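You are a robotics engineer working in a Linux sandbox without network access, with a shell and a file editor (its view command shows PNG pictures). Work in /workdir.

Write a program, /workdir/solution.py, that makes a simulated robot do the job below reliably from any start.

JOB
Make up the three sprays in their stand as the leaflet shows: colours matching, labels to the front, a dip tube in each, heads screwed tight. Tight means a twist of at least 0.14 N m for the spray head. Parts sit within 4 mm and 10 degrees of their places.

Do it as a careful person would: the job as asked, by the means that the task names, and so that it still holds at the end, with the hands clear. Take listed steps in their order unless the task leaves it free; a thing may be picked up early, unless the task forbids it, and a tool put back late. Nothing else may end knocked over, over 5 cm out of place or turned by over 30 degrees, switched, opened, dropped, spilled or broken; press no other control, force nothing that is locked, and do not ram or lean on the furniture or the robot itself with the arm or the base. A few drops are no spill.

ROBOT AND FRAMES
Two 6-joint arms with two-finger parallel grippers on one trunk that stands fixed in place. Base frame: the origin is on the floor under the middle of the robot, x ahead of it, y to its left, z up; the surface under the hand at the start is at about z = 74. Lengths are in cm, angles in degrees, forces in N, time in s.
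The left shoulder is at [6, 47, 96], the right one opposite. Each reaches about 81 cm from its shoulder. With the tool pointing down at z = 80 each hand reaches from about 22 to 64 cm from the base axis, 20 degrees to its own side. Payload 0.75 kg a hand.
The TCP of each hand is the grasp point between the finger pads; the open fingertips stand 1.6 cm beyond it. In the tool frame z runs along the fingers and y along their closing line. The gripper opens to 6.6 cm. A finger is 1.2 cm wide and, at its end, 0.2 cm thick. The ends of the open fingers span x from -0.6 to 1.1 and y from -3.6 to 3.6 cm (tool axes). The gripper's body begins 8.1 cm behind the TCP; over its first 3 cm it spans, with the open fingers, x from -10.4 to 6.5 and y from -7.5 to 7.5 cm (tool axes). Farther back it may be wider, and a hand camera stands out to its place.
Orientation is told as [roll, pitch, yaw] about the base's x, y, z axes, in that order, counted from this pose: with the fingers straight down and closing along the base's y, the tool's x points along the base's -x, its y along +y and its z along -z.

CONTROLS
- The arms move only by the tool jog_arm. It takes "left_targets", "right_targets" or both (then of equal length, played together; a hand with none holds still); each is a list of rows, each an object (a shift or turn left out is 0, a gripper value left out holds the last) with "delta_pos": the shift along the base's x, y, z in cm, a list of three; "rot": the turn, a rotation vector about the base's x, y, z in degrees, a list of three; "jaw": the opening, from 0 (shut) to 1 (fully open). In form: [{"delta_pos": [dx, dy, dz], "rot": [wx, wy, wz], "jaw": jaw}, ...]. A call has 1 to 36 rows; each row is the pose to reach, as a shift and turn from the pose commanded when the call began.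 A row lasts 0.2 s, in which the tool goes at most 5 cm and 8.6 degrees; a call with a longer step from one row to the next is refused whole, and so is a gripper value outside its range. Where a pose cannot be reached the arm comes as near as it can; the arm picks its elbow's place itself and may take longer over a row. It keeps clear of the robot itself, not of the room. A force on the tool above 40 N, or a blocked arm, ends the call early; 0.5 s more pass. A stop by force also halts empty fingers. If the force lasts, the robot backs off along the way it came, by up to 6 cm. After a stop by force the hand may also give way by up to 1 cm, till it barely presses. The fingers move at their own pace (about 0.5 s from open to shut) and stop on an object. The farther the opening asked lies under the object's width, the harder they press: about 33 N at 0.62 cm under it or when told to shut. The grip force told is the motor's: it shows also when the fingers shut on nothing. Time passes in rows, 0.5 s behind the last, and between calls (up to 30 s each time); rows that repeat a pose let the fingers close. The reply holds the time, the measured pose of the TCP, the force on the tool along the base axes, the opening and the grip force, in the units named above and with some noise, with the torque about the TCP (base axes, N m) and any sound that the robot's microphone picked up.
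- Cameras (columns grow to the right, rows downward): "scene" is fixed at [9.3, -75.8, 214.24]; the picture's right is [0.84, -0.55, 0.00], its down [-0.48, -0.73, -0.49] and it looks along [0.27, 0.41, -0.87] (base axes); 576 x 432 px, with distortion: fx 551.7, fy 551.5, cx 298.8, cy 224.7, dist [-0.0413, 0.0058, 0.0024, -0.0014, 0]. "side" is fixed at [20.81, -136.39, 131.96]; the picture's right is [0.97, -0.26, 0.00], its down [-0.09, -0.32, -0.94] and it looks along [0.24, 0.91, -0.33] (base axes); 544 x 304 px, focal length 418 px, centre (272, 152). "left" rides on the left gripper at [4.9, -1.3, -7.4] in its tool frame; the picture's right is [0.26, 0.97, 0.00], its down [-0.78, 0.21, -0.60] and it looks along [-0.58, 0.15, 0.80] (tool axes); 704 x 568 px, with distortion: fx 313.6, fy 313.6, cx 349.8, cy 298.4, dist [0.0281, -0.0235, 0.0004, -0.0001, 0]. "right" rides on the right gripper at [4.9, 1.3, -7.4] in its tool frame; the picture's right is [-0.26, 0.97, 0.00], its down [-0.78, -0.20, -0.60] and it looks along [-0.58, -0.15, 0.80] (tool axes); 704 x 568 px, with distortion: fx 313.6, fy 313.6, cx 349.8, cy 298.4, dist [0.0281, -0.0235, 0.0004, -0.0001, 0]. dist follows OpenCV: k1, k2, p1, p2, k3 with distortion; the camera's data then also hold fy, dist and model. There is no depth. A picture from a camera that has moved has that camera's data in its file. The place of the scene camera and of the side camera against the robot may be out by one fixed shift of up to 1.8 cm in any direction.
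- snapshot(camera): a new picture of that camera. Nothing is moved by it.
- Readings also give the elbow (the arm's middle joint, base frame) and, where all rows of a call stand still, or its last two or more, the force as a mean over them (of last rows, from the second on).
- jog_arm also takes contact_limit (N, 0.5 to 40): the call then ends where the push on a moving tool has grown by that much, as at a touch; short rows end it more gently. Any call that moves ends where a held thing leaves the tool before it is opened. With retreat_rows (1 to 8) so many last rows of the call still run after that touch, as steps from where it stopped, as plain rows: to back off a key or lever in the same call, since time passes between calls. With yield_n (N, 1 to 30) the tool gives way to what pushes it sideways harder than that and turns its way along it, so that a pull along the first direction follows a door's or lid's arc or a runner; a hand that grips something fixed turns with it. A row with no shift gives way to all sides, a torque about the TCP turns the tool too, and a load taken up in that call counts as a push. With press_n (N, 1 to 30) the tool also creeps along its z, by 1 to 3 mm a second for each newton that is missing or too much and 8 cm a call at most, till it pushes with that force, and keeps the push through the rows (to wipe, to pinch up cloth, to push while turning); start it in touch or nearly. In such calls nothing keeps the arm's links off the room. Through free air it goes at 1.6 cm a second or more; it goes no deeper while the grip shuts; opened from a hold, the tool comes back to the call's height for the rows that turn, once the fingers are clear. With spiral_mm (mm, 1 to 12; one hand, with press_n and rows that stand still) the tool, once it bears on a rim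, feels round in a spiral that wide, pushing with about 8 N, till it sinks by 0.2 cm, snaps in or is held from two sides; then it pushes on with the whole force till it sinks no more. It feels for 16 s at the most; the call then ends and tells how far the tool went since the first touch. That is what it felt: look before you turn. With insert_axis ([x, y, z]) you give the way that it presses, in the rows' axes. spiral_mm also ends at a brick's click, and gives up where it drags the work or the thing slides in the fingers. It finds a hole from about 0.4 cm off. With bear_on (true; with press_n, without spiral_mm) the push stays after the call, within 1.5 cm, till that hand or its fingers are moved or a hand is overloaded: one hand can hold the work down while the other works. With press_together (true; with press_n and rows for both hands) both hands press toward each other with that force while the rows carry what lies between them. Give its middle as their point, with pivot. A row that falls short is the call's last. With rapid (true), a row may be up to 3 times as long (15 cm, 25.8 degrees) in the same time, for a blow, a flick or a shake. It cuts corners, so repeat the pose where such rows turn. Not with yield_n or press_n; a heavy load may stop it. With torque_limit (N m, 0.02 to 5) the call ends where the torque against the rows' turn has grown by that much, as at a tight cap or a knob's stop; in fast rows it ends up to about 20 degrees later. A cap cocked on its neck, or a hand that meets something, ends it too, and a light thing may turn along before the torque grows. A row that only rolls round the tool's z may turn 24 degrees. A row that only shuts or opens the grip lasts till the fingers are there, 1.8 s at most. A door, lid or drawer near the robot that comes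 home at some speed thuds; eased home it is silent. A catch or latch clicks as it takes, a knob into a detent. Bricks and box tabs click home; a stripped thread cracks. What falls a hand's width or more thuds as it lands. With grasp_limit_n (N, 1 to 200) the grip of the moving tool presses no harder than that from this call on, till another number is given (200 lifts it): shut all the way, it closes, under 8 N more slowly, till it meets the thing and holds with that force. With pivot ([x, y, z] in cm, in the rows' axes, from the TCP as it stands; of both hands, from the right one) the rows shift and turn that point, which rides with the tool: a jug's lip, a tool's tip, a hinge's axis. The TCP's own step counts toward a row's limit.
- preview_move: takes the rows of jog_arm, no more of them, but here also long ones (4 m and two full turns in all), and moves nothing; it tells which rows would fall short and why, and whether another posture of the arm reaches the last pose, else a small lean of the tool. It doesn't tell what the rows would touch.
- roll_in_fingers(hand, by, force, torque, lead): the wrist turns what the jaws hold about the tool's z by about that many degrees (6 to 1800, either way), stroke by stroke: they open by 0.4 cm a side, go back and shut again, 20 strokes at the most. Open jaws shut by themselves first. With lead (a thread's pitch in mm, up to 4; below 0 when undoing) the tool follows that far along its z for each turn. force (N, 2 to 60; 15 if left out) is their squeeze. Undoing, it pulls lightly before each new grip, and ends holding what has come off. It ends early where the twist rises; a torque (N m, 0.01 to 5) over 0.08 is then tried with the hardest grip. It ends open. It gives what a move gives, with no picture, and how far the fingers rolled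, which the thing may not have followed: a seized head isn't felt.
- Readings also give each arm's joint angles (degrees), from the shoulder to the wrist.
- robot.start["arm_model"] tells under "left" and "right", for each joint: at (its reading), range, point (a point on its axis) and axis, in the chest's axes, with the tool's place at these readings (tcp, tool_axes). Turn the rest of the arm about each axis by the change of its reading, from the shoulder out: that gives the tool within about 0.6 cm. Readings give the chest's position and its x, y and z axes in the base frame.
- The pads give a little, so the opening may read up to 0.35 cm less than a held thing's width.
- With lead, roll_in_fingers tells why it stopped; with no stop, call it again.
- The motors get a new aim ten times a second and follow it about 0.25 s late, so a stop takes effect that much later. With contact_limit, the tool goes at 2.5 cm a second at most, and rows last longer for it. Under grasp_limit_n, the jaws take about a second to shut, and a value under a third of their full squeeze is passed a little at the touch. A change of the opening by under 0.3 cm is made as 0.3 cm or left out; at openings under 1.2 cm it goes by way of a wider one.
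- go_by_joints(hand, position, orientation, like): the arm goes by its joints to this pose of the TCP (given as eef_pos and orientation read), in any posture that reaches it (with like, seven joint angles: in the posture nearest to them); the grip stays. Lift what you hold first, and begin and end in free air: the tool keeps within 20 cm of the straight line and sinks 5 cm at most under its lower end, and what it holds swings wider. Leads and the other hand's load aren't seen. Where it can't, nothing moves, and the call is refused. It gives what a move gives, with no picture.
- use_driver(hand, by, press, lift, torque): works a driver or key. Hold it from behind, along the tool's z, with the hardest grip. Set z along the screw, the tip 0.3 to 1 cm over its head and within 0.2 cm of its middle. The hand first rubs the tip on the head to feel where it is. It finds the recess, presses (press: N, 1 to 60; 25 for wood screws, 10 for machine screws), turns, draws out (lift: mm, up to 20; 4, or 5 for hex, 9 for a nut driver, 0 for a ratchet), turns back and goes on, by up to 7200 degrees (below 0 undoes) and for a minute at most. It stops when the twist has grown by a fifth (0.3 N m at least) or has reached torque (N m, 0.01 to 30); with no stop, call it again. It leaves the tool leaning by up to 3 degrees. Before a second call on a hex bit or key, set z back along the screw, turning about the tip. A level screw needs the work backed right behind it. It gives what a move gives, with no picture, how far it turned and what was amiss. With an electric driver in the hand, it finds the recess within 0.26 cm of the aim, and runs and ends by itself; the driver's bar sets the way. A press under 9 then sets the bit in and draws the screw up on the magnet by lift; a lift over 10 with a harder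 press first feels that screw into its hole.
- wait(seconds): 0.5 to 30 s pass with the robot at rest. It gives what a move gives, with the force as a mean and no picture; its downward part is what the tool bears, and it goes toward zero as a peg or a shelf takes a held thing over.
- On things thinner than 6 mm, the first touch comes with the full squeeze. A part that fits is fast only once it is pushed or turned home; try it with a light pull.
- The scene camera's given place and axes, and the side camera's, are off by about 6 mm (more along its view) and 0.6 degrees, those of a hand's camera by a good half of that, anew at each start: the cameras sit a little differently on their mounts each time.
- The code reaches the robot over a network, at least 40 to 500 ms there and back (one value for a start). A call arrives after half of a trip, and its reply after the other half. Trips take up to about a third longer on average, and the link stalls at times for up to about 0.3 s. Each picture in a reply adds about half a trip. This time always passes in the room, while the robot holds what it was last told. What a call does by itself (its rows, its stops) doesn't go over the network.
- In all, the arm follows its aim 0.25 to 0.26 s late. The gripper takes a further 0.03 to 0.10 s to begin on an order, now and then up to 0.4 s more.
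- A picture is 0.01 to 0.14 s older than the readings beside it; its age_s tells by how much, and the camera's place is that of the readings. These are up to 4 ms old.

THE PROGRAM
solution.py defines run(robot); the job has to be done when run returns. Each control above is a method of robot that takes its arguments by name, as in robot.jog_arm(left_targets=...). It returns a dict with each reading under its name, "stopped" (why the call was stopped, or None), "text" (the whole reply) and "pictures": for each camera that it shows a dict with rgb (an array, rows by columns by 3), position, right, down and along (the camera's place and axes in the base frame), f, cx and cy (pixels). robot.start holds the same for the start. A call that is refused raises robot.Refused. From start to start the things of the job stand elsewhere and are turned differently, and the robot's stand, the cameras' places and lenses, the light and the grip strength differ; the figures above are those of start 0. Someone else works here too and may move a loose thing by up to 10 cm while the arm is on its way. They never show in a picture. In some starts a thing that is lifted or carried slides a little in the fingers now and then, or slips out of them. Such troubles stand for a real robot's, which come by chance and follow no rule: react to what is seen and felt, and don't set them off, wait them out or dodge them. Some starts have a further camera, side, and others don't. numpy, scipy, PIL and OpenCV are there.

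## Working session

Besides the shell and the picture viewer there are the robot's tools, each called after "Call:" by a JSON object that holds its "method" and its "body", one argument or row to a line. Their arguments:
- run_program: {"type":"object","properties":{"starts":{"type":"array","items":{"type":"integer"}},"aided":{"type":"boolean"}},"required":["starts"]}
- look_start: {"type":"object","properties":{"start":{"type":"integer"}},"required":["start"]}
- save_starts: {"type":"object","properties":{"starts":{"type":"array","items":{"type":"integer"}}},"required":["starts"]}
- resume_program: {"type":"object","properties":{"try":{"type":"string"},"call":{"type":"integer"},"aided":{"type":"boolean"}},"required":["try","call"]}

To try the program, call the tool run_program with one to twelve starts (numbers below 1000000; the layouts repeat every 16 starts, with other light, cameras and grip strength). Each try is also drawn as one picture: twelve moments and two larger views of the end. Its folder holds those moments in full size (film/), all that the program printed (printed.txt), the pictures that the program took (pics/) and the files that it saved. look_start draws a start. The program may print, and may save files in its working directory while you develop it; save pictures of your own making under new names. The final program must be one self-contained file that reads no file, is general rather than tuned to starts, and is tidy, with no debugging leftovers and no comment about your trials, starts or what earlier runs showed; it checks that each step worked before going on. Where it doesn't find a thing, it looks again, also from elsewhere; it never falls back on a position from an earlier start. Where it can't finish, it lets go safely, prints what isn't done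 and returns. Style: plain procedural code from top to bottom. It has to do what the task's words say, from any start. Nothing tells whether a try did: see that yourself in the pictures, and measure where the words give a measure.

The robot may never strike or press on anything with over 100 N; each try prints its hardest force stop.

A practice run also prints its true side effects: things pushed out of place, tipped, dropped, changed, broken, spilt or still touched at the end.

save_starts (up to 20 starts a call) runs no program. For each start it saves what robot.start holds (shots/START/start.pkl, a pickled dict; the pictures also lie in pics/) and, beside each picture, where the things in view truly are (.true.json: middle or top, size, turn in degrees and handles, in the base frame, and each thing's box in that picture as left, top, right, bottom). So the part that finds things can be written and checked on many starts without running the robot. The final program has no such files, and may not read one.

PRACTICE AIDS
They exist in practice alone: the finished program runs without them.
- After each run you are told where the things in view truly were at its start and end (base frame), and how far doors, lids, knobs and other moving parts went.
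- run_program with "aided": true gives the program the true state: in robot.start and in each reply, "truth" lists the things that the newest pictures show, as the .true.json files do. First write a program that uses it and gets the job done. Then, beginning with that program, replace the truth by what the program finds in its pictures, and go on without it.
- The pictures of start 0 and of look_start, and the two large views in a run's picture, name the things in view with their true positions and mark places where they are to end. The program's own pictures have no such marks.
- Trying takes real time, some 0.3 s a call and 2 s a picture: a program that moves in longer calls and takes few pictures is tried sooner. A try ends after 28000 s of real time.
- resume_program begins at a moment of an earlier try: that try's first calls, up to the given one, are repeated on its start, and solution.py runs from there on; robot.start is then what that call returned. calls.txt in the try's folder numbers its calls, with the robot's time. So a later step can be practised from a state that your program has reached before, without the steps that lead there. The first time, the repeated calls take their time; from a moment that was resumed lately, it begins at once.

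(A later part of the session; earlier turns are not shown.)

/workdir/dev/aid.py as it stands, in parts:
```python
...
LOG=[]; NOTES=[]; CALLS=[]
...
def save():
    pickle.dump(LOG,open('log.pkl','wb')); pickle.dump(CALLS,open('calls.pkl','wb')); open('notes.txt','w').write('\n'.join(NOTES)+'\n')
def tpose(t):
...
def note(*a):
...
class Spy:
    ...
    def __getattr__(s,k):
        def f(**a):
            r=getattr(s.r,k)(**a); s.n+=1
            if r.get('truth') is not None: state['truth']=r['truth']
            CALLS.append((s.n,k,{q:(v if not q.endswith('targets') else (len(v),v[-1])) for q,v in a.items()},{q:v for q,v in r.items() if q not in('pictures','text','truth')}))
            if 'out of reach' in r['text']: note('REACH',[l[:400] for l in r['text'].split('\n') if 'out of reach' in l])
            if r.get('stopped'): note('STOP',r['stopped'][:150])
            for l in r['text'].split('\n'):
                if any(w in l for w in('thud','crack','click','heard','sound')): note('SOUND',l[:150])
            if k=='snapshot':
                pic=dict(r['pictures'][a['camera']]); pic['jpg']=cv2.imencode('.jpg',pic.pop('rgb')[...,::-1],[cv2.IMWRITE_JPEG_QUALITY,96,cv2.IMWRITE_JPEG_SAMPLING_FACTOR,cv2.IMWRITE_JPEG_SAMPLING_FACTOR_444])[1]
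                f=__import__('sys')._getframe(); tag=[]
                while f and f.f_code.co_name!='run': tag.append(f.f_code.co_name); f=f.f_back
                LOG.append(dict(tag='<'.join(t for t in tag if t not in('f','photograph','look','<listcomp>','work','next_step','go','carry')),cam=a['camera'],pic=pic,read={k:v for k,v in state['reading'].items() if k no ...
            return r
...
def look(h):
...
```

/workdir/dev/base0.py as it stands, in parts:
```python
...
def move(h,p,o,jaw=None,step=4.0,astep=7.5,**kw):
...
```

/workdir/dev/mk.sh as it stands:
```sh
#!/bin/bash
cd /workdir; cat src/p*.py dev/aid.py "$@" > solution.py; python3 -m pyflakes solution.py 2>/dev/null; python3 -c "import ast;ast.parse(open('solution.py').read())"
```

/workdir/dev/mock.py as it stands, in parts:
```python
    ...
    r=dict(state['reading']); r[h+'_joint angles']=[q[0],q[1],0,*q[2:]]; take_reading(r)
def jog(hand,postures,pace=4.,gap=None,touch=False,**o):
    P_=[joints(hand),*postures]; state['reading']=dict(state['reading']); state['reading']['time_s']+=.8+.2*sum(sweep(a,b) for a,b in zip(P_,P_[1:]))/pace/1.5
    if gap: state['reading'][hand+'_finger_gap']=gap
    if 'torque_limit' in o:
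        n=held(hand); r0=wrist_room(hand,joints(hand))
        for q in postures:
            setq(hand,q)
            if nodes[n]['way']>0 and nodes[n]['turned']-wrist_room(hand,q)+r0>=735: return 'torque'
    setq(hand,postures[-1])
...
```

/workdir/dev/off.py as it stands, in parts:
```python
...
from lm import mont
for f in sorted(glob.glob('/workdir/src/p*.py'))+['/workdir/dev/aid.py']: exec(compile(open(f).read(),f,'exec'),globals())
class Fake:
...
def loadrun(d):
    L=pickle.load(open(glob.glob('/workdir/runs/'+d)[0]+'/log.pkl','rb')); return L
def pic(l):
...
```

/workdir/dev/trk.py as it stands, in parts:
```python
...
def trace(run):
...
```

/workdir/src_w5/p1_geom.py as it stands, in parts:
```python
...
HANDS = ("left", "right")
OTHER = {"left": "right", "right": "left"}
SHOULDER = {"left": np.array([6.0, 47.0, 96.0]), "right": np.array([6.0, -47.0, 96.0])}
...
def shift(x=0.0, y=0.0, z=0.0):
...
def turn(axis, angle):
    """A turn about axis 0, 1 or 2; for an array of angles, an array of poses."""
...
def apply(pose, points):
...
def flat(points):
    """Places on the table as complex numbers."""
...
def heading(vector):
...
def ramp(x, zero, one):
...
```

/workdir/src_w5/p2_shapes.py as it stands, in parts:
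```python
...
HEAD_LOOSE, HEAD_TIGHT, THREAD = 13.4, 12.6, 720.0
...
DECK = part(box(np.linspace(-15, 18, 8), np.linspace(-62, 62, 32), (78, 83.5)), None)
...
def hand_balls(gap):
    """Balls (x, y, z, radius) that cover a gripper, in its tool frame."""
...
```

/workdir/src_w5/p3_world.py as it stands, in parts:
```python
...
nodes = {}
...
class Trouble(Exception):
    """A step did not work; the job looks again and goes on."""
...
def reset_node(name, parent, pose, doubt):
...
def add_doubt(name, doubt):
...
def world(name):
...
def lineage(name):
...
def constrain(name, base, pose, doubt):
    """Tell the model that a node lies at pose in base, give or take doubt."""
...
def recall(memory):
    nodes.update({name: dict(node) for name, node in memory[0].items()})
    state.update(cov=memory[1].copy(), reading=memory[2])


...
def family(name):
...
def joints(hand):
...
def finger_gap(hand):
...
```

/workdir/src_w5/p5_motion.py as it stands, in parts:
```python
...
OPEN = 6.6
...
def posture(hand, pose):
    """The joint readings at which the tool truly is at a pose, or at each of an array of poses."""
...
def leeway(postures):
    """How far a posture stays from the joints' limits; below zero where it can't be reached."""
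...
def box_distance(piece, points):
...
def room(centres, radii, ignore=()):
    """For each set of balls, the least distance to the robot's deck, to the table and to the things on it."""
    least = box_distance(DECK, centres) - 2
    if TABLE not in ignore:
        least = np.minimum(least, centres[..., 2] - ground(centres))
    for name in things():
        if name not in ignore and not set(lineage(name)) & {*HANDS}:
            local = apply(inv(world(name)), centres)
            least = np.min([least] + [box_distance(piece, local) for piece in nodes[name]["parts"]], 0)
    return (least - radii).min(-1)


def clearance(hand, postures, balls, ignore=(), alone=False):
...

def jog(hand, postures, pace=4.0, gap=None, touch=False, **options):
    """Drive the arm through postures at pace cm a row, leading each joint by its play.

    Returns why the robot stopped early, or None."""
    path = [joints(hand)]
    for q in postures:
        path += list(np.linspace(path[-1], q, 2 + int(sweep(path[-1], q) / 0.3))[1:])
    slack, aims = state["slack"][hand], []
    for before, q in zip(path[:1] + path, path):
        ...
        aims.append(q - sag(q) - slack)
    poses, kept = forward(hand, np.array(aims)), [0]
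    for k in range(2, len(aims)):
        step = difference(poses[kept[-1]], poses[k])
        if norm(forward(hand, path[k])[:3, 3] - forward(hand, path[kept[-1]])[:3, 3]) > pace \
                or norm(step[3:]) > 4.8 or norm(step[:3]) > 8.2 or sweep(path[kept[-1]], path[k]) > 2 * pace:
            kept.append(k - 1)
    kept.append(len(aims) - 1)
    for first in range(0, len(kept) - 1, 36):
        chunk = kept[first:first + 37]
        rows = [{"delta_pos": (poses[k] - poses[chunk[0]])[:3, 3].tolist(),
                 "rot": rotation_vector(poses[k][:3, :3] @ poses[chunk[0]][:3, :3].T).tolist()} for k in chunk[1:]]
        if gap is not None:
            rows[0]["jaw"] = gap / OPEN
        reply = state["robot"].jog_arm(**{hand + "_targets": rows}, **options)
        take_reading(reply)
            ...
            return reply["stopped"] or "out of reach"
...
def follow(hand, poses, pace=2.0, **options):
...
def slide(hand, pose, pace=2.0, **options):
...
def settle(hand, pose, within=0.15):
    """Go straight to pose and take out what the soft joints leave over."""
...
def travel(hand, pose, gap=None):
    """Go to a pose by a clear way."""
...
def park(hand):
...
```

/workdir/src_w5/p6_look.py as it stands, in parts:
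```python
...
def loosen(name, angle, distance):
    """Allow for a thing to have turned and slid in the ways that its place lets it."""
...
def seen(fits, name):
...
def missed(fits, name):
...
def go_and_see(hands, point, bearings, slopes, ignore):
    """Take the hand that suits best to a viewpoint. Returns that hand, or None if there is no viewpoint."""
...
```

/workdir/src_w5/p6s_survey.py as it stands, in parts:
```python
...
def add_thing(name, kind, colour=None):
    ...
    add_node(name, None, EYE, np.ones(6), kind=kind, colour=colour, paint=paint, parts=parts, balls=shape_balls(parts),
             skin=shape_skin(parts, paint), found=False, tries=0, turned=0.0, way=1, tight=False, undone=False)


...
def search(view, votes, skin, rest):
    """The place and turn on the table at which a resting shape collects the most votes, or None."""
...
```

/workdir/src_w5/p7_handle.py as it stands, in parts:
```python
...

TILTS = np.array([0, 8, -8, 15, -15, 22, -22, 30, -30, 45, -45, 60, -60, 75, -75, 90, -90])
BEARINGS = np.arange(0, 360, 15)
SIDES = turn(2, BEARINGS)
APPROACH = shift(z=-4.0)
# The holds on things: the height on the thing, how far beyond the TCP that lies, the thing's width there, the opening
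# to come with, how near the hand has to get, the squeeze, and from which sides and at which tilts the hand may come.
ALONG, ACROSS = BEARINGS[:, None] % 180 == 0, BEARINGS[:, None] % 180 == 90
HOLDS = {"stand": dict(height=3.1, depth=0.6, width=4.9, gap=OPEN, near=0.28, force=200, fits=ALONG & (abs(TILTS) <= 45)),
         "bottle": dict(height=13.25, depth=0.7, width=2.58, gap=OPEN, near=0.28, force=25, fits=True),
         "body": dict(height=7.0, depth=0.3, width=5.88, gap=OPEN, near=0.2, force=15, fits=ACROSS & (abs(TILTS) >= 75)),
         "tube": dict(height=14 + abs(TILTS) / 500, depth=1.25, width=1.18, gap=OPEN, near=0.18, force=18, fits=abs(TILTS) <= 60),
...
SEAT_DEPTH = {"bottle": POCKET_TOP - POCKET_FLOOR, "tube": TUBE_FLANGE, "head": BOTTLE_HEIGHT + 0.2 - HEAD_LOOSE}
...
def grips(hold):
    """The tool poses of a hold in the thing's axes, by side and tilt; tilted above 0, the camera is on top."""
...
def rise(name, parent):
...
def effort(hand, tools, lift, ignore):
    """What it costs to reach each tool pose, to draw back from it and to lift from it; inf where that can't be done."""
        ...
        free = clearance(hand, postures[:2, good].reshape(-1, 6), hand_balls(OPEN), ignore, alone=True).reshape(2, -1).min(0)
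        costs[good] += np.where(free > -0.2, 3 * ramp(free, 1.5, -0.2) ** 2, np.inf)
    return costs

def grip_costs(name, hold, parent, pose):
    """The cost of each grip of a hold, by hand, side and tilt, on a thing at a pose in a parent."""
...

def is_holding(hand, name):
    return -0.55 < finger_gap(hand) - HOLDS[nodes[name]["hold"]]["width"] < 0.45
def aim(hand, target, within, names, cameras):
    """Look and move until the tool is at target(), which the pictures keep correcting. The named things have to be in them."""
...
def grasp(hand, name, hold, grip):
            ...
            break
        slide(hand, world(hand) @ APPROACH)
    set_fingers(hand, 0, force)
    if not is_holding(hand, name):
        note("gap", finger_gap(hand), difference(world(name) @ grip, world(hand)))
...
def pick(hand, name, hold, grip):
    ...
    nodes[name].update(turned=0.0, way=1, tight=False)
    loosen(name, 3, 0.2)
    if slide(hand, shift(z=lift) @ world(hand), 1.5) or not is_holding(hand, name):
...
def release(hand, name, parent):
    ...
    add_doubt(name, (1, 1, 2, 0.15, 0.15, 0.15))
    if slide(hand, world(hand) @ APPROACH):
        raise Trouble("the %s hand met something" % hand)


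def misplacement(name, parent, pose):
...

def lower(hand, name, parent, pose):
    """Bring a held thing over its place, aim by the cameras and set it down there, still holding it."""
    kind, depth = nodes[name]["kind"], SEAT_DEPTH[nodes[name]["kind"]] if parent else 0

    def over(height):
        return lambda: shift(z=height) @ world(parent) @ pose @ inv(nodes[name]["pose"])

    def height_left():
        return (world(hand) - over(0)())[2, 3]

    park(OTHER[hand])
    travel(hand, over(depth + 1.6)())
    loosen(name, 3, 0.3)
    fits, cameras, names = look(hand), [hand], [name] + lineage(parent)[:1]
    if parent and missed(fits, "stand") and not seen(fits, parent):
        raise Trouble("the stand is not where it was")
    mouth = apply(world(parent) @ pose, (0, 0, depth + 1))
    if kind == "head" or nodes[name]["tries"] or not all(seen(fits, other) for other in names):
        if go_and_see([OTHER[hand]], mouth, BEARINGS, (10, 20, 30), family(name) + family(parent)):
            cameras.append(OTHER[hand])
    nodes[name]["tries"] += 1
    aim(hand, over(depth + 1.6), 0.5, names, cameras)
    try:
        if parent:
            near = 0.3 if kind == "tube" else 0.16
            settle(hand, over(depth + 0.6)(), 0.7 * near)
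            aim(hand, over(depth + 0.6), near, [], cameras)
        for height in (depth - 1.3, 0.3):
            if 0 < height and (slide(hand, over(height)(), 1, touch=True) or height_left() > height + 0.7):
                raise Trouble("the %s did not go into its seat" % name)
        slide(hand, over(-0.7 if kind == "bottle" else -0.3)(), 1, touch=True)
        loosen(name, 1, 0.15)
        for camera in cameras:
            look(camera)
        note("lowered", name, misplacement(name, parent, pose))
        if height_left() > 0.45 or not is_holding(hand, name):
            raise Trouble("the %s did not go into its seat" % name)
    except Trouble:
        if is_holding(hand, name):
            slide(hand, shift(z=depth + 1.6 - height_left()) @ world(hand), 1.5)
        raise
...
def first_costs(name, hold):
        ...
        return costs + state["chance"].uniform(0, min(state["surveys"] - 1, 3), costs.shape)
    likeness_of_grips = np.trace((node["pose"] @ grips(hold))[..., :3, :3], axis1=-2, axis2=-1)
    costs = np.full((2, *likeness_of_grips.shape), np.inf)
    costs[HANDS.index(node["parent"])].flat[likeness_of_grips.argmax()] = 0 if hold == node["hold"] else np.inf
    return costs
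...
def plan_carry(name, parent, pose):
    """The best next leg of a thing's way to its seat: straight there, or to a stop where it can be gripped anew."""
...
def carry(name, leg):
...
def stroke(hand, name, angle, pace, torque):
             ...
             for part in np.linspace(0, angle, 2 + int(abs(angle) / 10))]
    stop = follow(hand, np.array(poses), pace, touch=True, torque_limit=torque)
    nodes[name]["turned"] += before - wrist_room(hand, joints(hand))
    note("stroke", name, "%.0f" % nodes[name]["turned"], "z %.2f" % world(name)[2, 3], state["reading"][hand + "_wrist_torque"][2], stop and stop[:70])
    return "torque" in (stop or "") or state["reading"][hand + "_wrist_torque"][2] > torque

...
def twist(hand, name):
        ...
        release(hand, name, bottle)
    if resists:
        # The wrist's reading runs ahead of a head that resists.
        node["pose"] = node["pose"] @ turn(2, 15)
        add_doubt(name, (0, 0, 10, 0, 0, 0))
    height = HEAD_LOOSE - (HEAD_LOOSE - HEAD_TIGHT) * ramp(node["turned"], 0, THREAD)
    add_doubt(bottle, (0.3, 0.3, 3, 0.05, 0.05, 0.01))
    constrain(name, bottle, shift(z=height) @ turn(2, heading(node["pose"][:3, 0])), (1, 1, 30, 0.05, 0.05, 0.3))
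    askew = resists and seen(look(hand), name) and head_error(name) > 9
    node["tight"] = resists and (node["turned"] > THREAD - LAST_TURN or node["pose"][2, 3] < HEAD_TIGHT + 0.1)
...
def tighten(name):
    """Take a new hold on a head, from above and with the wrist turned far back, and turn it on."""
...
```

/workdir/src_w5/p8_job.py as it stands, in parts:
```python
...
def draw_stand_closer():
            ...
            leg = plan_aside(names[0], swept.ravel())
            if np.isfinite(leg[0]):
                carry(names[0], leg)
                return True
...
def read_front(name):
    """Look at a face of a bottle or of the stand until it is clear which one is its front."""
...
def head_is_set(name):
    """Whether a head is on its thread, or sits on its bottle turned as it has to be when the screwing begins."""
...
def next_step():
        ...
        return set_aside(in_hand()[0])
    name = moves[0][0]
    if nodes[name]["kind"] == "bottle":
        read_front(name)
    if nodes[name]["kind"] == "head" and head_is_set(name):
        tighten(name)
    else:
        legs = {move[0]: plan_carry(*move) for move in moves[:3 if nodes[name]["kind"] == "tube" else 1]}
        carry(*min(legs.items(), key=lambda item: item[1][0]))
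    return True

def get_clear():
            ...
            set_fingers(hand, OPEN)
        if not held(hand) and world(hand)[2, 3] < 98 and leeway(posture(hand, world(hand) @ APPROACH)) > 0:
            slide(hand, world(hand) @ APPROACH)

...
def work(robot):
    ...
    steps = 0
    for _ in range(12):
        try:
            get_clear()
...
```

```bash
cd /workdir && cat > dev/ed.py <<'E'
import glob
def rep(old,new,n=1):
    hits=[(f,open(f).read()) for f in sorted(glob.glob('/workdir/src/p*.py'))+['/workdir/dev/aid.py']]
    assert sum(s.count(old) for f,s in hits)==n,(sum(s.count(old) for f,s in hits),old)
    for f,s in hits:
        if old in s: open(f,'w').write(s.replace(old,new))
def fun(name,new):
    """replace a whole top-level function"""
    import re
    for f in sorted(glob.glob('/workdir/src/p*.py')):
        s=open(f).read(); m=re.search(r'^def %s\(.*?(?=\n\n\n|\n*\Z)'%name,s,re.S|re.M)
        if m: open(f,'w').write(s[:m.start()]+new.strip('\n')+s[m.end():]); return
    assert 0,name
E
cat > dev/e1.py <<'E'
exec(open('/workdir/dev/ed.py').read())
rep('''    nodes.update({name: dict(node) for name, node in memory[0].items()})
''','''    for name, node in memory[0].items():
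        nodes[name].update(node)
''')
rep('box_distance(DECK, centres) - 2','box_distance(DECK, centres) - 1')
rep('75, -75, 90, -90])','75, -75, 90, -90, 105, -105])')
rep('"body": dict(height=7.0','"body": dict(height=6.3')
rep('found=False, tries=0,','found=False, front=0,')
rep('''np.where(free > -0.2, 3 * ramp(free, 1.5, -0.2) ** 2, np.inf)''','''np.where(free > -0.8, 3 * ramp(free, 1.5, -0.2) ** 2 + (free < -0.2) * LAST_RESORT * (1 - free), np.inf)''')
rep('''APPROACH = shift(z=-4.0)
''','''APPROACH = shift(z=-4.0)
LAST_RESORT = 40.0
''')
fun('grip_costs','''
def nearest_grip(name):
    """The side and the tilt of the grip that a held thing is in."""
    likenesses = np.trace((nodes[name]["pose"] @ grips(nodes[name]["hold"]))[..., :3, :3], axis1=-2, axis2=-1)
    return np.unravel_index(likenesses.argmax(), likenesses.shape)


def grip_costs(name, hold, parent, pose):
    """The cost of each grip of a hold, by hand, side and tilt, on a thing at a pose in a parent."""
    tools, ignore = world(parent) @ pose @ grips(hold), family(name) + lineage(parent)[:1]
    if nodes[name]["parent"] in HANDS:
        tools = tools @ inv(nodes[name]["pose"] @ grips(hold)[nearest_grip(name)])
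    return np.array([effort(hand, tools, rise(name, parent), ignore) for hand in HANDS]) + (TILTS / 30) ** 2
''')
rep('''    likeness_of_grips = np.trace((node["pose"] @ grips(hold))[..., :3, :3], axis1=-2, axis2=-1)
    costs = np.full((2, *likeness_of_grips.shape), np.inf)
    costs[HANDS.index(node["parent"])].flat[likeness_of_grips.argmax()] =''','''    costs = np.full((2, len(SIDES), len(TILTS)), np.inf)
    costs[HANDS.index(node["parent"])][nearest_grip(name)] =''')
rep('''def is_holding(hand, name):''','''def draw_back(hand):
    """Draw an open hand back along its fingers; it leans toward its shoulder where the arm is too short for that."""
    away, tip = turn(2, heading(world(hand)[:3, 3] - SHOULDER[hand])), shift(*world(hand)[:3, 3])
    poses = tip @ away @ turn(1, np.array([0, -4, -8, -12, 4, 8])) @ inv(tip @ away) @ world(hand) @ APPROACH
    if slide(hand, poses[np.minimum(leeway(posture(hand, poses)), 0).argmax()]):
        raise Trouble("the %s hand met something" % hand)


def is_holding(hand, name):''')
rep('''            break
        slide(hand, world(hand) @ APPROACH)
''','''            break
        draw_back(hand)
''')
rep('''    if slide(hand, world(hand) @ APPROACH):
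        raise Trouble("the %s hand met something" % hand)
''','''    draw_back(hand)
''')
rep('''    slide(hand, world(hand) @ APPROACH)
    go_and_see''','''    draw_back(hand)
    go_and_see''')
rep(''' < 98 and leeway(posture(hand, world(hand) @ APPROACH)) > 0:
            slide(hand, world(hand) @ APPROACH)''',''' < 98 and clearance(hand, joints(hand), hand_balls(OPEN), alone=True) < 2.5:
            draw_back(hand)''')
rep('loosen(name, 3, 0.2)','loosen(name, 1.5, 0.15)')
fun('lower','''
def lower(hand, name, parent, pose):
    """Bring a held thing over its place, aim by both hands' cameras and set it down there, still holding it."""
    kind, depth = nodes[name]["kind"], SEAT_DEPTH[nodes[name]["kind"]] if parent else 0
    near = 0.3 if kind == "tube" else 0.16

    def over(height):
        return lambda: shift(z=height) @ world(parent) @ pose @ inv(nodes[name]["pose"])

    def height_left():
        return (world(hand) - over(0)())[2, 3]

    def sinks_to(height):
        return height < 0 or not slide(hand, over(height)(), 1, touch=True) and height_left() < height + 0.7

    park(OTHER[hand])
    travel(hand, over(depth + 1.6)())
    fits, cameras = look(hand), [hand]
    if parent and missed(fits, "stand") and not seen(fits, parent):
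        raise Trouble("the stand is not where it was")
    if go_and_see([OTHER[hand]], apply(world(parent) @ pose, (0, 0, depth + 2)), BEARINGS, (10, 20, 30), family(name) + family(parent or name)):
        cameras.insert(0, OTHER[hand])
    for _ in range(3):
        loosen(name, 3, 0.3)
        aim(hand, over(depth + 1.6), 0.5, [name] + lineage(parent)[:1], cameras)
        if parent:
            settle(hand, over(depth + 0.6)(), 0.7 * near)
            aim(hand, over(depth + 0.6), near, [], cameras)
        if sinks_to(depth - 1.3) and sinks_to(0.3):
            slide(hand, over(-0.7 if kind == "bottle" else -0.3)(), 1, touch=True)
            loosen(name, 1, 0.15)
            for camera in cameras:
                look(camera)
            note("lowered", name, misplacement(name, parent, pose))
            if height_left() < (0.45 if parent else 0.7) and is_holding(hand, name):
                return
        note("RETRY", name, height_left(), finger_gap(hand))
        if not is_holding(hand, name):
            raise Trouble("the %s slipped from the fingers" % name)
        slide(hand, shift(z=depth + 1.6 - height_left()) @ world(hand), 1.5)
    raise Trouble("the %s did not go into its seat" % name)
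''')
rep('def jog(hand, postures, pace=4.0, gap=None, touch=False, **options):','def jog(hand, postures, pace=4.0, gap=None, touch=False, first_rows=(), **options):')
rep('''    for first in range(0, len(kept) - 1, 36):
        chunk = kept[first:first + 37]''','''    for first in range(0, len(kept) - 1, 35):
        chunk = kept[first:first + 36]''')
rep('''{hand + "_targets": rows}, **options)''','''{hand + "_targets": [*first_rows, *rows]}, **options)''')
rep('''    stop = follow(hand, np.array(poses), pace, touch=True, torque_limit=torque)
''','''    # The first row sets the axis about which the torque is watched.
    stop = follow(hand, np.array(poses), pace, first_rows=[{"rot": [0, 0, -math.copysign(1, angle)]}], torque_limit=torque) or ""
''')
rep('''stop and stop[:70])''','''stop[:60])''')
rep('''return "torque" in (stop or "") or state''','''return "torque" in stop or "blocked" in stop or state''')
rep('''    if resists:
        # The wrist's reading runs ahead of a head that resists.
        node["pose"] = node["pose"] @ turn(2, 15)
        add_doubt(name, (0, 0, 10, 0, 0, 0))
    height = HEAD_LOOSE - (HEAD_LOOSE - HEAD_TIGHT) * ramp(node["turned"], 0, THREAD)
    add_doubt(bottle, (0.3, 0.3, 3, 0.05, 0.05, 0.01))
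    constrain(name, bottle, shift(z=height) @ turn(2, heading(node["pose"][:3, 0])), (1, 1, 30, 0.05, 0.05, 0.3))
''','''    # The wrist runs ahead of a head that resists.
    yaw, height = heading(node["pose"][:3, 0]) + 6 * resists, np.interp(node["turned"], (0, THREAD), (HEAD_LOOSE, HEAD_TIGHT))
    reset_node(name, bottle, shift(z=height) @ turn(2, yaw), (1, 1, 12 if resists else 4, 0.08, 0.08, 0.25))
    add_doubt(bottle, (0.3, 0.3, 3, 0.05, 0.05, 0.01))
    loosen("stand", 0.3, 0.08)
''')
rep('''    name = moves[0][0]
    if nodes[name]["kind"] == "bottle":
        read_front(name)
    if nodes[name]["kind"] == "head" and head_is_set(name):
        tighten(name)
    else:
        legs = {move[0]: plan_carry(*move) for move in moves[:3 if nodes[name]["kind"] == "tube" else 1]}
        carry(*min(legs.items(), key=lambda item: item[1][0]))
    return True''','''    legs = {}
    for name, parent, pose in moves:
        kind = nodes[name]["kind"]
        if kind == "head" and head_is_set(name):
            tighten(name)
            return True
        if kind == "bottle":
            read_front(name)
        legs[name] = plan_carry(name, parent, pose)
        if kind != "tube" and legs[name][0] < LAST_RESORT:
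            break
    carry(*min(legs.items(), key=lambda item: item[1][0]))
    return True''')
rep('for _ in range(12):\n        try:','for _ in range(16):\n        try:')
E
python3 dev/e1.py && grep -n "def family" -A2 src/p3_world.py && sed -i "s/def jog(hand,postures,pace=4.,gap=None,touch=False,\*\*o)/def jog(hand,postures,pace=4.,gap=None,touch=False,first_rows=(),**o)/" dev/mock.py && (python3 dev/mock.py 0 1 2 3 4 5 6 7 > /tmp/m1 & python3 dev/mock.py 8 9 10 11 12 13 14 15 > /tmp/m2; wait; cat /tmp/m1 /tmp/m2 | awk '/^==|done|TROUBLE/||/body/||($0~/cost/ && $(NF-2)>12 && $2=="carry")' | cut -c1-130)
```

```text
108:def family(name):
109-    return [other for other in things() if name in lineage(other)]
110-
== layout 0 stand [ 45.27 -13.24] -89 over 6.7
  done t725 looks 164 cpu 29 over 0.0
== layout 1 stand [51.2  -7.48] -96 over 15.2
  done t769 looks 167 cpu 24 over 0.0
== layout 2 stand [ 41.96 -18.3 ] -87 over 8.7
  done t720 looks 159 cpu 29 over 0.0
== layout 3 stand [50.47 -2.94] -87 over 17.0
  t135 carry green bottle left body to None [30. 35.] cost 23.3 tilt 90
  done t807 looks 179 cpu 31 over 0.0
== layout 4 stand [54.12  9.29] 11 over 29.6
  done t864 looks 180 cpu 59 over 5.6
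== layout 5 stand [48.45 -3.87] -82 over 14.4
  t206 carry blue bottle left body to None [57.5  33.94] cost 23.6 tilt 90
  done t1000 looks 215 cpu 43 over 0.0
== layout 6 stand [44.28 -7.94] -93 over 10.1
  t38 carry blue bottle right bottle to None [ 52. -34.] cost 21.0 tilt 75
  done t781 looks 170 cpu 27 over 0.0
== layout 7 stand [ 40.51 -12.54] -89 over 3.6
  done t746 looks 166 cpu 31 over 0.0
== layout 8 stand [50.95 -4.75] -83 over 15.4
  done t761 looks 167 cpu 24 over 0.0
== layout 9 stand [ 42.94 -25.16] 151 over 16.0
  t32 carry pink bottle right bottle to None [ 52. -10.] cost 34.2 tilt -105
  done t718 looks 163 cpu 30 over 0.0
== layout 10 stand [50.06 -0.87] -85 over 18.2
  t47 carry blue bottle left body to None [30. 35.] cost 20.1 tilt 75
  done t855 looks 187 cpu 24 over 0.1
== layout 11 stand [46.56 -5.82] 38 over 15.4
  done t742 looks 161 cpu 25 over 0.0
== layout 12 stand [47.6 -7. ] -94 over 13.0
  done t774 looks 167 cpu 22 over 0.0
== layout 13 stand [42.34 -6.53] -95 over 10.2
  done t751 looks 164 cpu 29 over 0.1
== layout 14 stand [46.16 -2.01] 14 over 16.4
  done t715 looks 159 cpu 39 over 0.0
== layout 15 stand [41.88 -7.75] -97 over 9.1
  done t764 looks 164 cpu 30 over 0.0
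```

```bash
cd /workdir && cat > dev/e2.py <<'E'
exec(open('/workdir/dev/ed.py').read())
rep('near=0.28, force=25, fits=True)','near=0.28, force=25, fits=abs(TILTS) <= 90)')
rep('''            if np.isfinite(leg[0]):
                carry(names[0], leg)''','''            if leg[0] < LAST_RESORT:
                carry(names[0], leg)''')
rep("[cv2.IMWRITE_JPEG_QUALITY,96,","[cv2.IMWRITE_JPEG_QUALITY,93,")
rep("pickle.dump(LOG,open('log.pkl','wb'))","[pickle.dump(LOG[k:k+150],open('log%d.pkl'%(k//150),'wb')) for k in range(0,len(LOG),150)]")
E
python3 dev/e2.py; sed -i "s|L=pickle.load(open(glob.glob('/workdir/runs/'+d)\[0\]+'/log.pkl','rb')); return L|return sum((pickle.load(open(f,'rb')) for f in sorted(glob.glob('/workdir/runs/'+d+'/log*.pkl'))),[])|" dev/off.py; grep -A1 "def loadrun" dev/off.py; python3 dev/mock.py 5 9 | cut -c1-130; dev/mk.sh
```

```text
def loadrun(d):
    return sum((pickle.load(open(f,'rb')) for f in sorted(glob.glob('/workdir/runs/'+d+'/log*.pkl'))),[])
== layout 5 stand [48.45 -3.87] -82 over 14.4
  t38 pull right 1 9 [48.45 -3.87] to [ 34.59 -11.87] yaw -82 cost 8.6 left 0.0 tilt 30
  t61 carry pink bottle left bottle to None [44. -2.] cost 6.9 tilt 15
  t95 carry pink bottle right bottle to stand [11.2  0. ] cost 0.3 tilt 8
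  t134 carry green bottle left bottle to None [44. -2.] cost 7.0 tilt 15
  t168 carry green bottle right bottle to stand [0. 0.] cost 0.3 tilt 8
  t206 carry blue bottle left body to None [57.5  33.94] cost 23.6 tilt 90
  t242 carry blue bottle left bottle to None [44.  6.] cost 10.2 tilt 45
  t282 carry blue bottle left bottle to stand [-11.2   0. ] cost 0.0 tilt 0
  t321 carry dip tube 2 left tube to blue bottle [0. 0.] cost 7.4 tilt -15
  t360 carry dip tube 2 right tube to pink bottle [0. 0.] cost 0.5 tilt 8
  t403 carry dip tube 3 left tube to blue bottle [0. 0.] cost 7.1 tilt -15
  t443 carry dip tube 3 right tube to green bottle [0. 0.] cost 0.5 tilt 8
  t484 carry dip tube 1 left tube to blue bottle [0. 0.] cost 1.1 tilt -15
  t525 carry pink head right head to pink bottle [0. 0.] cost 0.5 tilt 0
  t682 carry pink head right head to pink bottle [0. 0.] cost 0.0 tilt 0
  t779 carry green head right head to green bottle [0. 0.] cost 0.0 tilt 0
  t887 carry blue head right head to blue bottle [0. 0.] cost 0.0 tilt 0
  done t1000 looks 215 cpu 32 over 0.0
== layout 9 stand [ 42.94 -25.16] 151 over 16.0
  t32 pull right 0 4 [ 42.94 -25.16] to [ 43.36 -22.33] yaw 167 cost 34.5 left 6.0 tilt 8
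  t49 carry blue bottle left bottle to None [32. 14.] cost 5.3 tilt 8
  t84 carry pink bottle right body to None [ 39.94 -32.5 ] cost 20.5 tilt 75
  t119 pull right 2 10 [ 43.36 -22.33] to [ 39.3  -10.69] yaw 128 cost 5.2 left 0.0 tilt 0
  t146 carry blue bottle left bottle to None [ 28. -14.] cost 7.6 tilt 30
  t180 carry blue bottle right bottle to stand [-11.2   0. ] cost 0.0 tilt 0
  t219 carry green bottle left bottle to None [ 28. -14.] cost 10.6 tilt 45
  t254 carry green bottle right bottle to stand [0. 0.] cost 0.0 tilt 0
  t292 carry pink bottle right bottle to None [ 40. -30.] cost 13.4 tilt -60
  t328 carry pink bottle right bottle to stand [11.2  0. ] cost 0.0 tilt 0
  t366 carry dip tube 2 left tube to pink bottle [0. 0.] cost 7.2 tilt 15
  t405 carry dip tube 2 right tube to blue bottle [0. 0.] cost 0.3 tilt 8
  t446 carry dip tube 3 left tube to pink bottle [0. 0.] cost 7.4 tilt -15
  t484 carry dip tube 3 right tube to green bottle [0. 0.] cost 0.3 tilt 8
  t524 carry dip tube 1 left tube to pink bottle [0. 0.] cost 8.2 tilt -30
  t561 carry blue head right head to blue bottle [0. 0.] cost 0.5 tilt 0
  t667 carry green head right head to green bottle [0. 0.] cost 0.5 tilt 0
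  t757 carry pink head right head to pink bottle [0. 0.] cost 0.0 tilt 0
  done t847 looks 192 cpu 60 over 0.0
```

```bash
cd /workdir; ls; wc -l src/*.py dev/*.py solution.py; cat dev/mk.sh; cat dev/aid.py
```

```text
dev
m.png
m2.png
m3.png
m_head.png
m_scene0.png
m_scene1.png
m_tube.png
pics
runs
shots
solution.py
src
src_w4
src_w5
start0
   132 src/p1_geom.py
   128 src/p2_shapes.py
   155 src/p3_world.py
   192 src/p4_vision.py
   223 src/p5_motion.py
   144 src/p6_look.py
   191 src/p6s_survey.py
   372 src/p7_handle.py
   293 src/p8_job.py
     8 dev/_r.py
    15 dev/_t.py
    10 dev/a1.py
    28 dev/a2.py
    31 dev/a3.py
    26 dev/a4.py
    43 dev/a5.py
     9 dev/a6.py
    17 dev/a7.py
    53 dev/aid.py
    29 dev/b1.py
    34 dev/ba1.py
    28 dev/ba2.py
    59 dev/ba3.py
    15 dev/ba4.py
    23 dev/ba5.py
    31 dev/base0.py
    52 dev/base1.py
     6 dev/c.py
    38 dev/calbottle.py
    23 dev/calfinger.py
    29 dev/calhead.py
    18 dev/calstand.py
    15 dev/cmp.py
    14 dev/d1.py
    18 dev/d2.py
    25 dev/d3.py
    16 dev/d4.py
    14 dev/d5.py
    18 dev/d6.py
     8 dev/d7.py
   145 dev/e1.py
     7 dev/e2.py
    73 dev/e3.py
    17 dev/e4.py
    16 dev/e5.py
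    15 dev/e6.py
    13 dev/e7.py
     8 dev/e8.py
    13 dev/ed.py
    42 dev/kin.py
    18 dev/lab1.py
    14 dev/lay.py
    34 dev/lm.py
    33 dev/mock.py
    56 dev/models0.py
    15 dev/mont.py
    50 dev/off.py
    13 dev/res.py
    32 dev/shp.py
    10 dev/slips.py
    35 dev/sv1.py
     4 dev/sv2.py
     6 dev/t1.py
    23 dev/trk.py
    15 dev/v.py
   133 dev/vis0.py
  1883 solution.py
  5306 total
#!/bin/bash
cd /workdir; cat src/p*.py dev/aid.py "$@" > solution.py; python3 -m pyflakes solution.py 2>/dev/null; python3 -c "import ast;ast.parse(open('solution.py').read())"
# ---- development aids
import pickle, time, traceback, zlib
np.set_printoptions(precision=2, suppress=True, linewidth=200)
LOG=[]; NOTES=[]; CALLS=[]
def P(p,o=(0,0,0)): return shift(*p)@turn(2,o[2])@turn(1,o[1])@turn(0,o[0])@DOWN
def save():
    [pickle.dump(LOG[k:k+150],open('log%d.pkl'%(k//150),'wb')) for k in range(0,len(LOG),150)]; pickle.dump(CALLS,open('calls.pkl','wb')); open('notes.txt','w').write('\n'.join(NOTES)+'\n')
def tpose(t):
    M=shift(t['centre'][0],t['centre'][1],t['foot_top_z'][0])@turn(2,t['yaw'])
    return M@shift(0.83) if t['name']=='spray head' else M
KIND={'spray stand':'stand','refill bottle':'bottle','dip tube':'tube','spray head':'head'}
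def note(*a):
    s='c%s t%.0f '%(getattr(state['robot'],'n',0),state['reading']['time_s'])+' '.join(map(str,a)); NOTES.append(s)
    if a[0]=='TROUBLE': print(s[:150]); NOTES.append(traceback.format_exc(limit=-6))
    if a[0] in('lowered','placed') and state.get('truth'): NOTES.append('        '+terr(a[1]))
    if state.get('echo'): print(s)
def snap_model(): return dict(nodes={n:{k:v for k,v in d.items() if k not in('parts','balls','skin')}|({'tints':np.median(d['tints'],0)[None].repeat(300,0)} if 'tints' in d else {}) for n,d in nodes.items()},cov=state['cov'].copy(),slack=dict(state['slack']),more={k:state[k] for k in('heights','free','surveys') if k in state})
class Spy:
    """logs the pictures with the model as it stood before each"""
    def __init__(s,robot): s.r=robot; s.start=robot.start; s.Refused=robot.Refused; s.n=0
    def __getattr__(s,k):
        def f(**a):
            r=getattr(s.r,k)(**a); s.n+=1
            if r.get('truth') is not None: state['truth']=r['truth']
            CALLS.append((s.n,k,{q:(v if not q.endswith('targets') else (len(v),v[-1])) for q,v in a.items()},{q:v for q,v in r.items() if q not in('pictures','text','truth')}))
            if 'out of reach' in r['text']: note('REACH',[l[:400] for l in r['text'].split('\n') if 'out of reach' in l])
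            if r.get('stopped'): note('STOP',r['stopped'][:150])
            for l in r['text'].split('\n'):
                if any(w in l for w in('thud','crack','click','heard','sound')): note('SOUND',l[:150])
            if k=='snapshot':
                pic=dict(r['pictures'][a['camera']]); pic['jpg']=cv2.imencode('.jpg',pic.pop('rgb')[...,::-1],[cv2.IMWRITE_JPEG_QUALITY,93,cv2.IMWRITE_JPEG_SAMPLING_FACTOR,cv2.IMWRITE_JPEG_SAMPLING_FACTOR_444])[1]
                f=__import__('sys')._getframe(); tag=[]
                while f and f.f_code.co_name!='run': tag.append(f.f_code.co_name); f=f.f_back
                LOG.append(dict(tag='<'.join(t for t in tag if t not in('f','photograph','look','<listcomp>','work','next_step','go','carry')),cam=a['camera'],pic=pic,read={k:v for k,v in state['reading'].items() if k not in('pictures','arm_model')},truth=r.get('truth'),model=snap_model(),call=s.n))
            return r
        return f
_look=look
def look(h):
    F=_look(h); LOG[-1]['fits']={n:(f['count'],round(float(f['share']),2),round(f['surprise'],1)) for n,f in F.items() if f}
    NOTES.append('   #%d c%d %s %s: '%(len(LOG)-1,LOG[-1]['call'],h[0],LOG[-1]['tag'])+' '.join('%s(%d %.2f %.1f)'%(''.join(w[0] for w in n.split()),*f) for n,f in LOG[-1]['fits'].items()))
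    return F
def go(robot): work(robot)
def run(robot):
    begin(Spy(robot)); t0=time.process_time()
    try: go(state['robot'])
    except Exception as e:
        traceback.print_exc(limit=-4); NOTES.append(traceback.format_exc())
    finally: print('end t%.0f cpu%.0f calls%d pics%d'%(state['reading']['time_s'],time.process_time()-t0,state['robot'].n,len(LOG))); LOG.append(dict(tag='end',cam=None,model=snap_model())); save()
def terr(n):
    T=[t for t in state['truth'] if KIND.get(t['name'])==nodes[n]['kind']]
    if not T: return 'no truth'
    mid={'stand':(0,0,2.1),'bottle':(0,0,7.1),'tube':(0,0,7.2),'head':(-.83,0,3.5)}[nodes[n]['kind']]; c=apply(world(n),mid)
    t=min(T,key=lambda t:norm(c-t['centre'])); return 'true %s y%s t%s z%s | est-true %s y%.1f t%.1f'%(t['centre'],t['yaw'],t['tilt'],t['foot_top_z'],c-t['centre'],wrap(heading(world(n)[:3,0])-t['yaw']),lean(world(n)[:3,2]))
```

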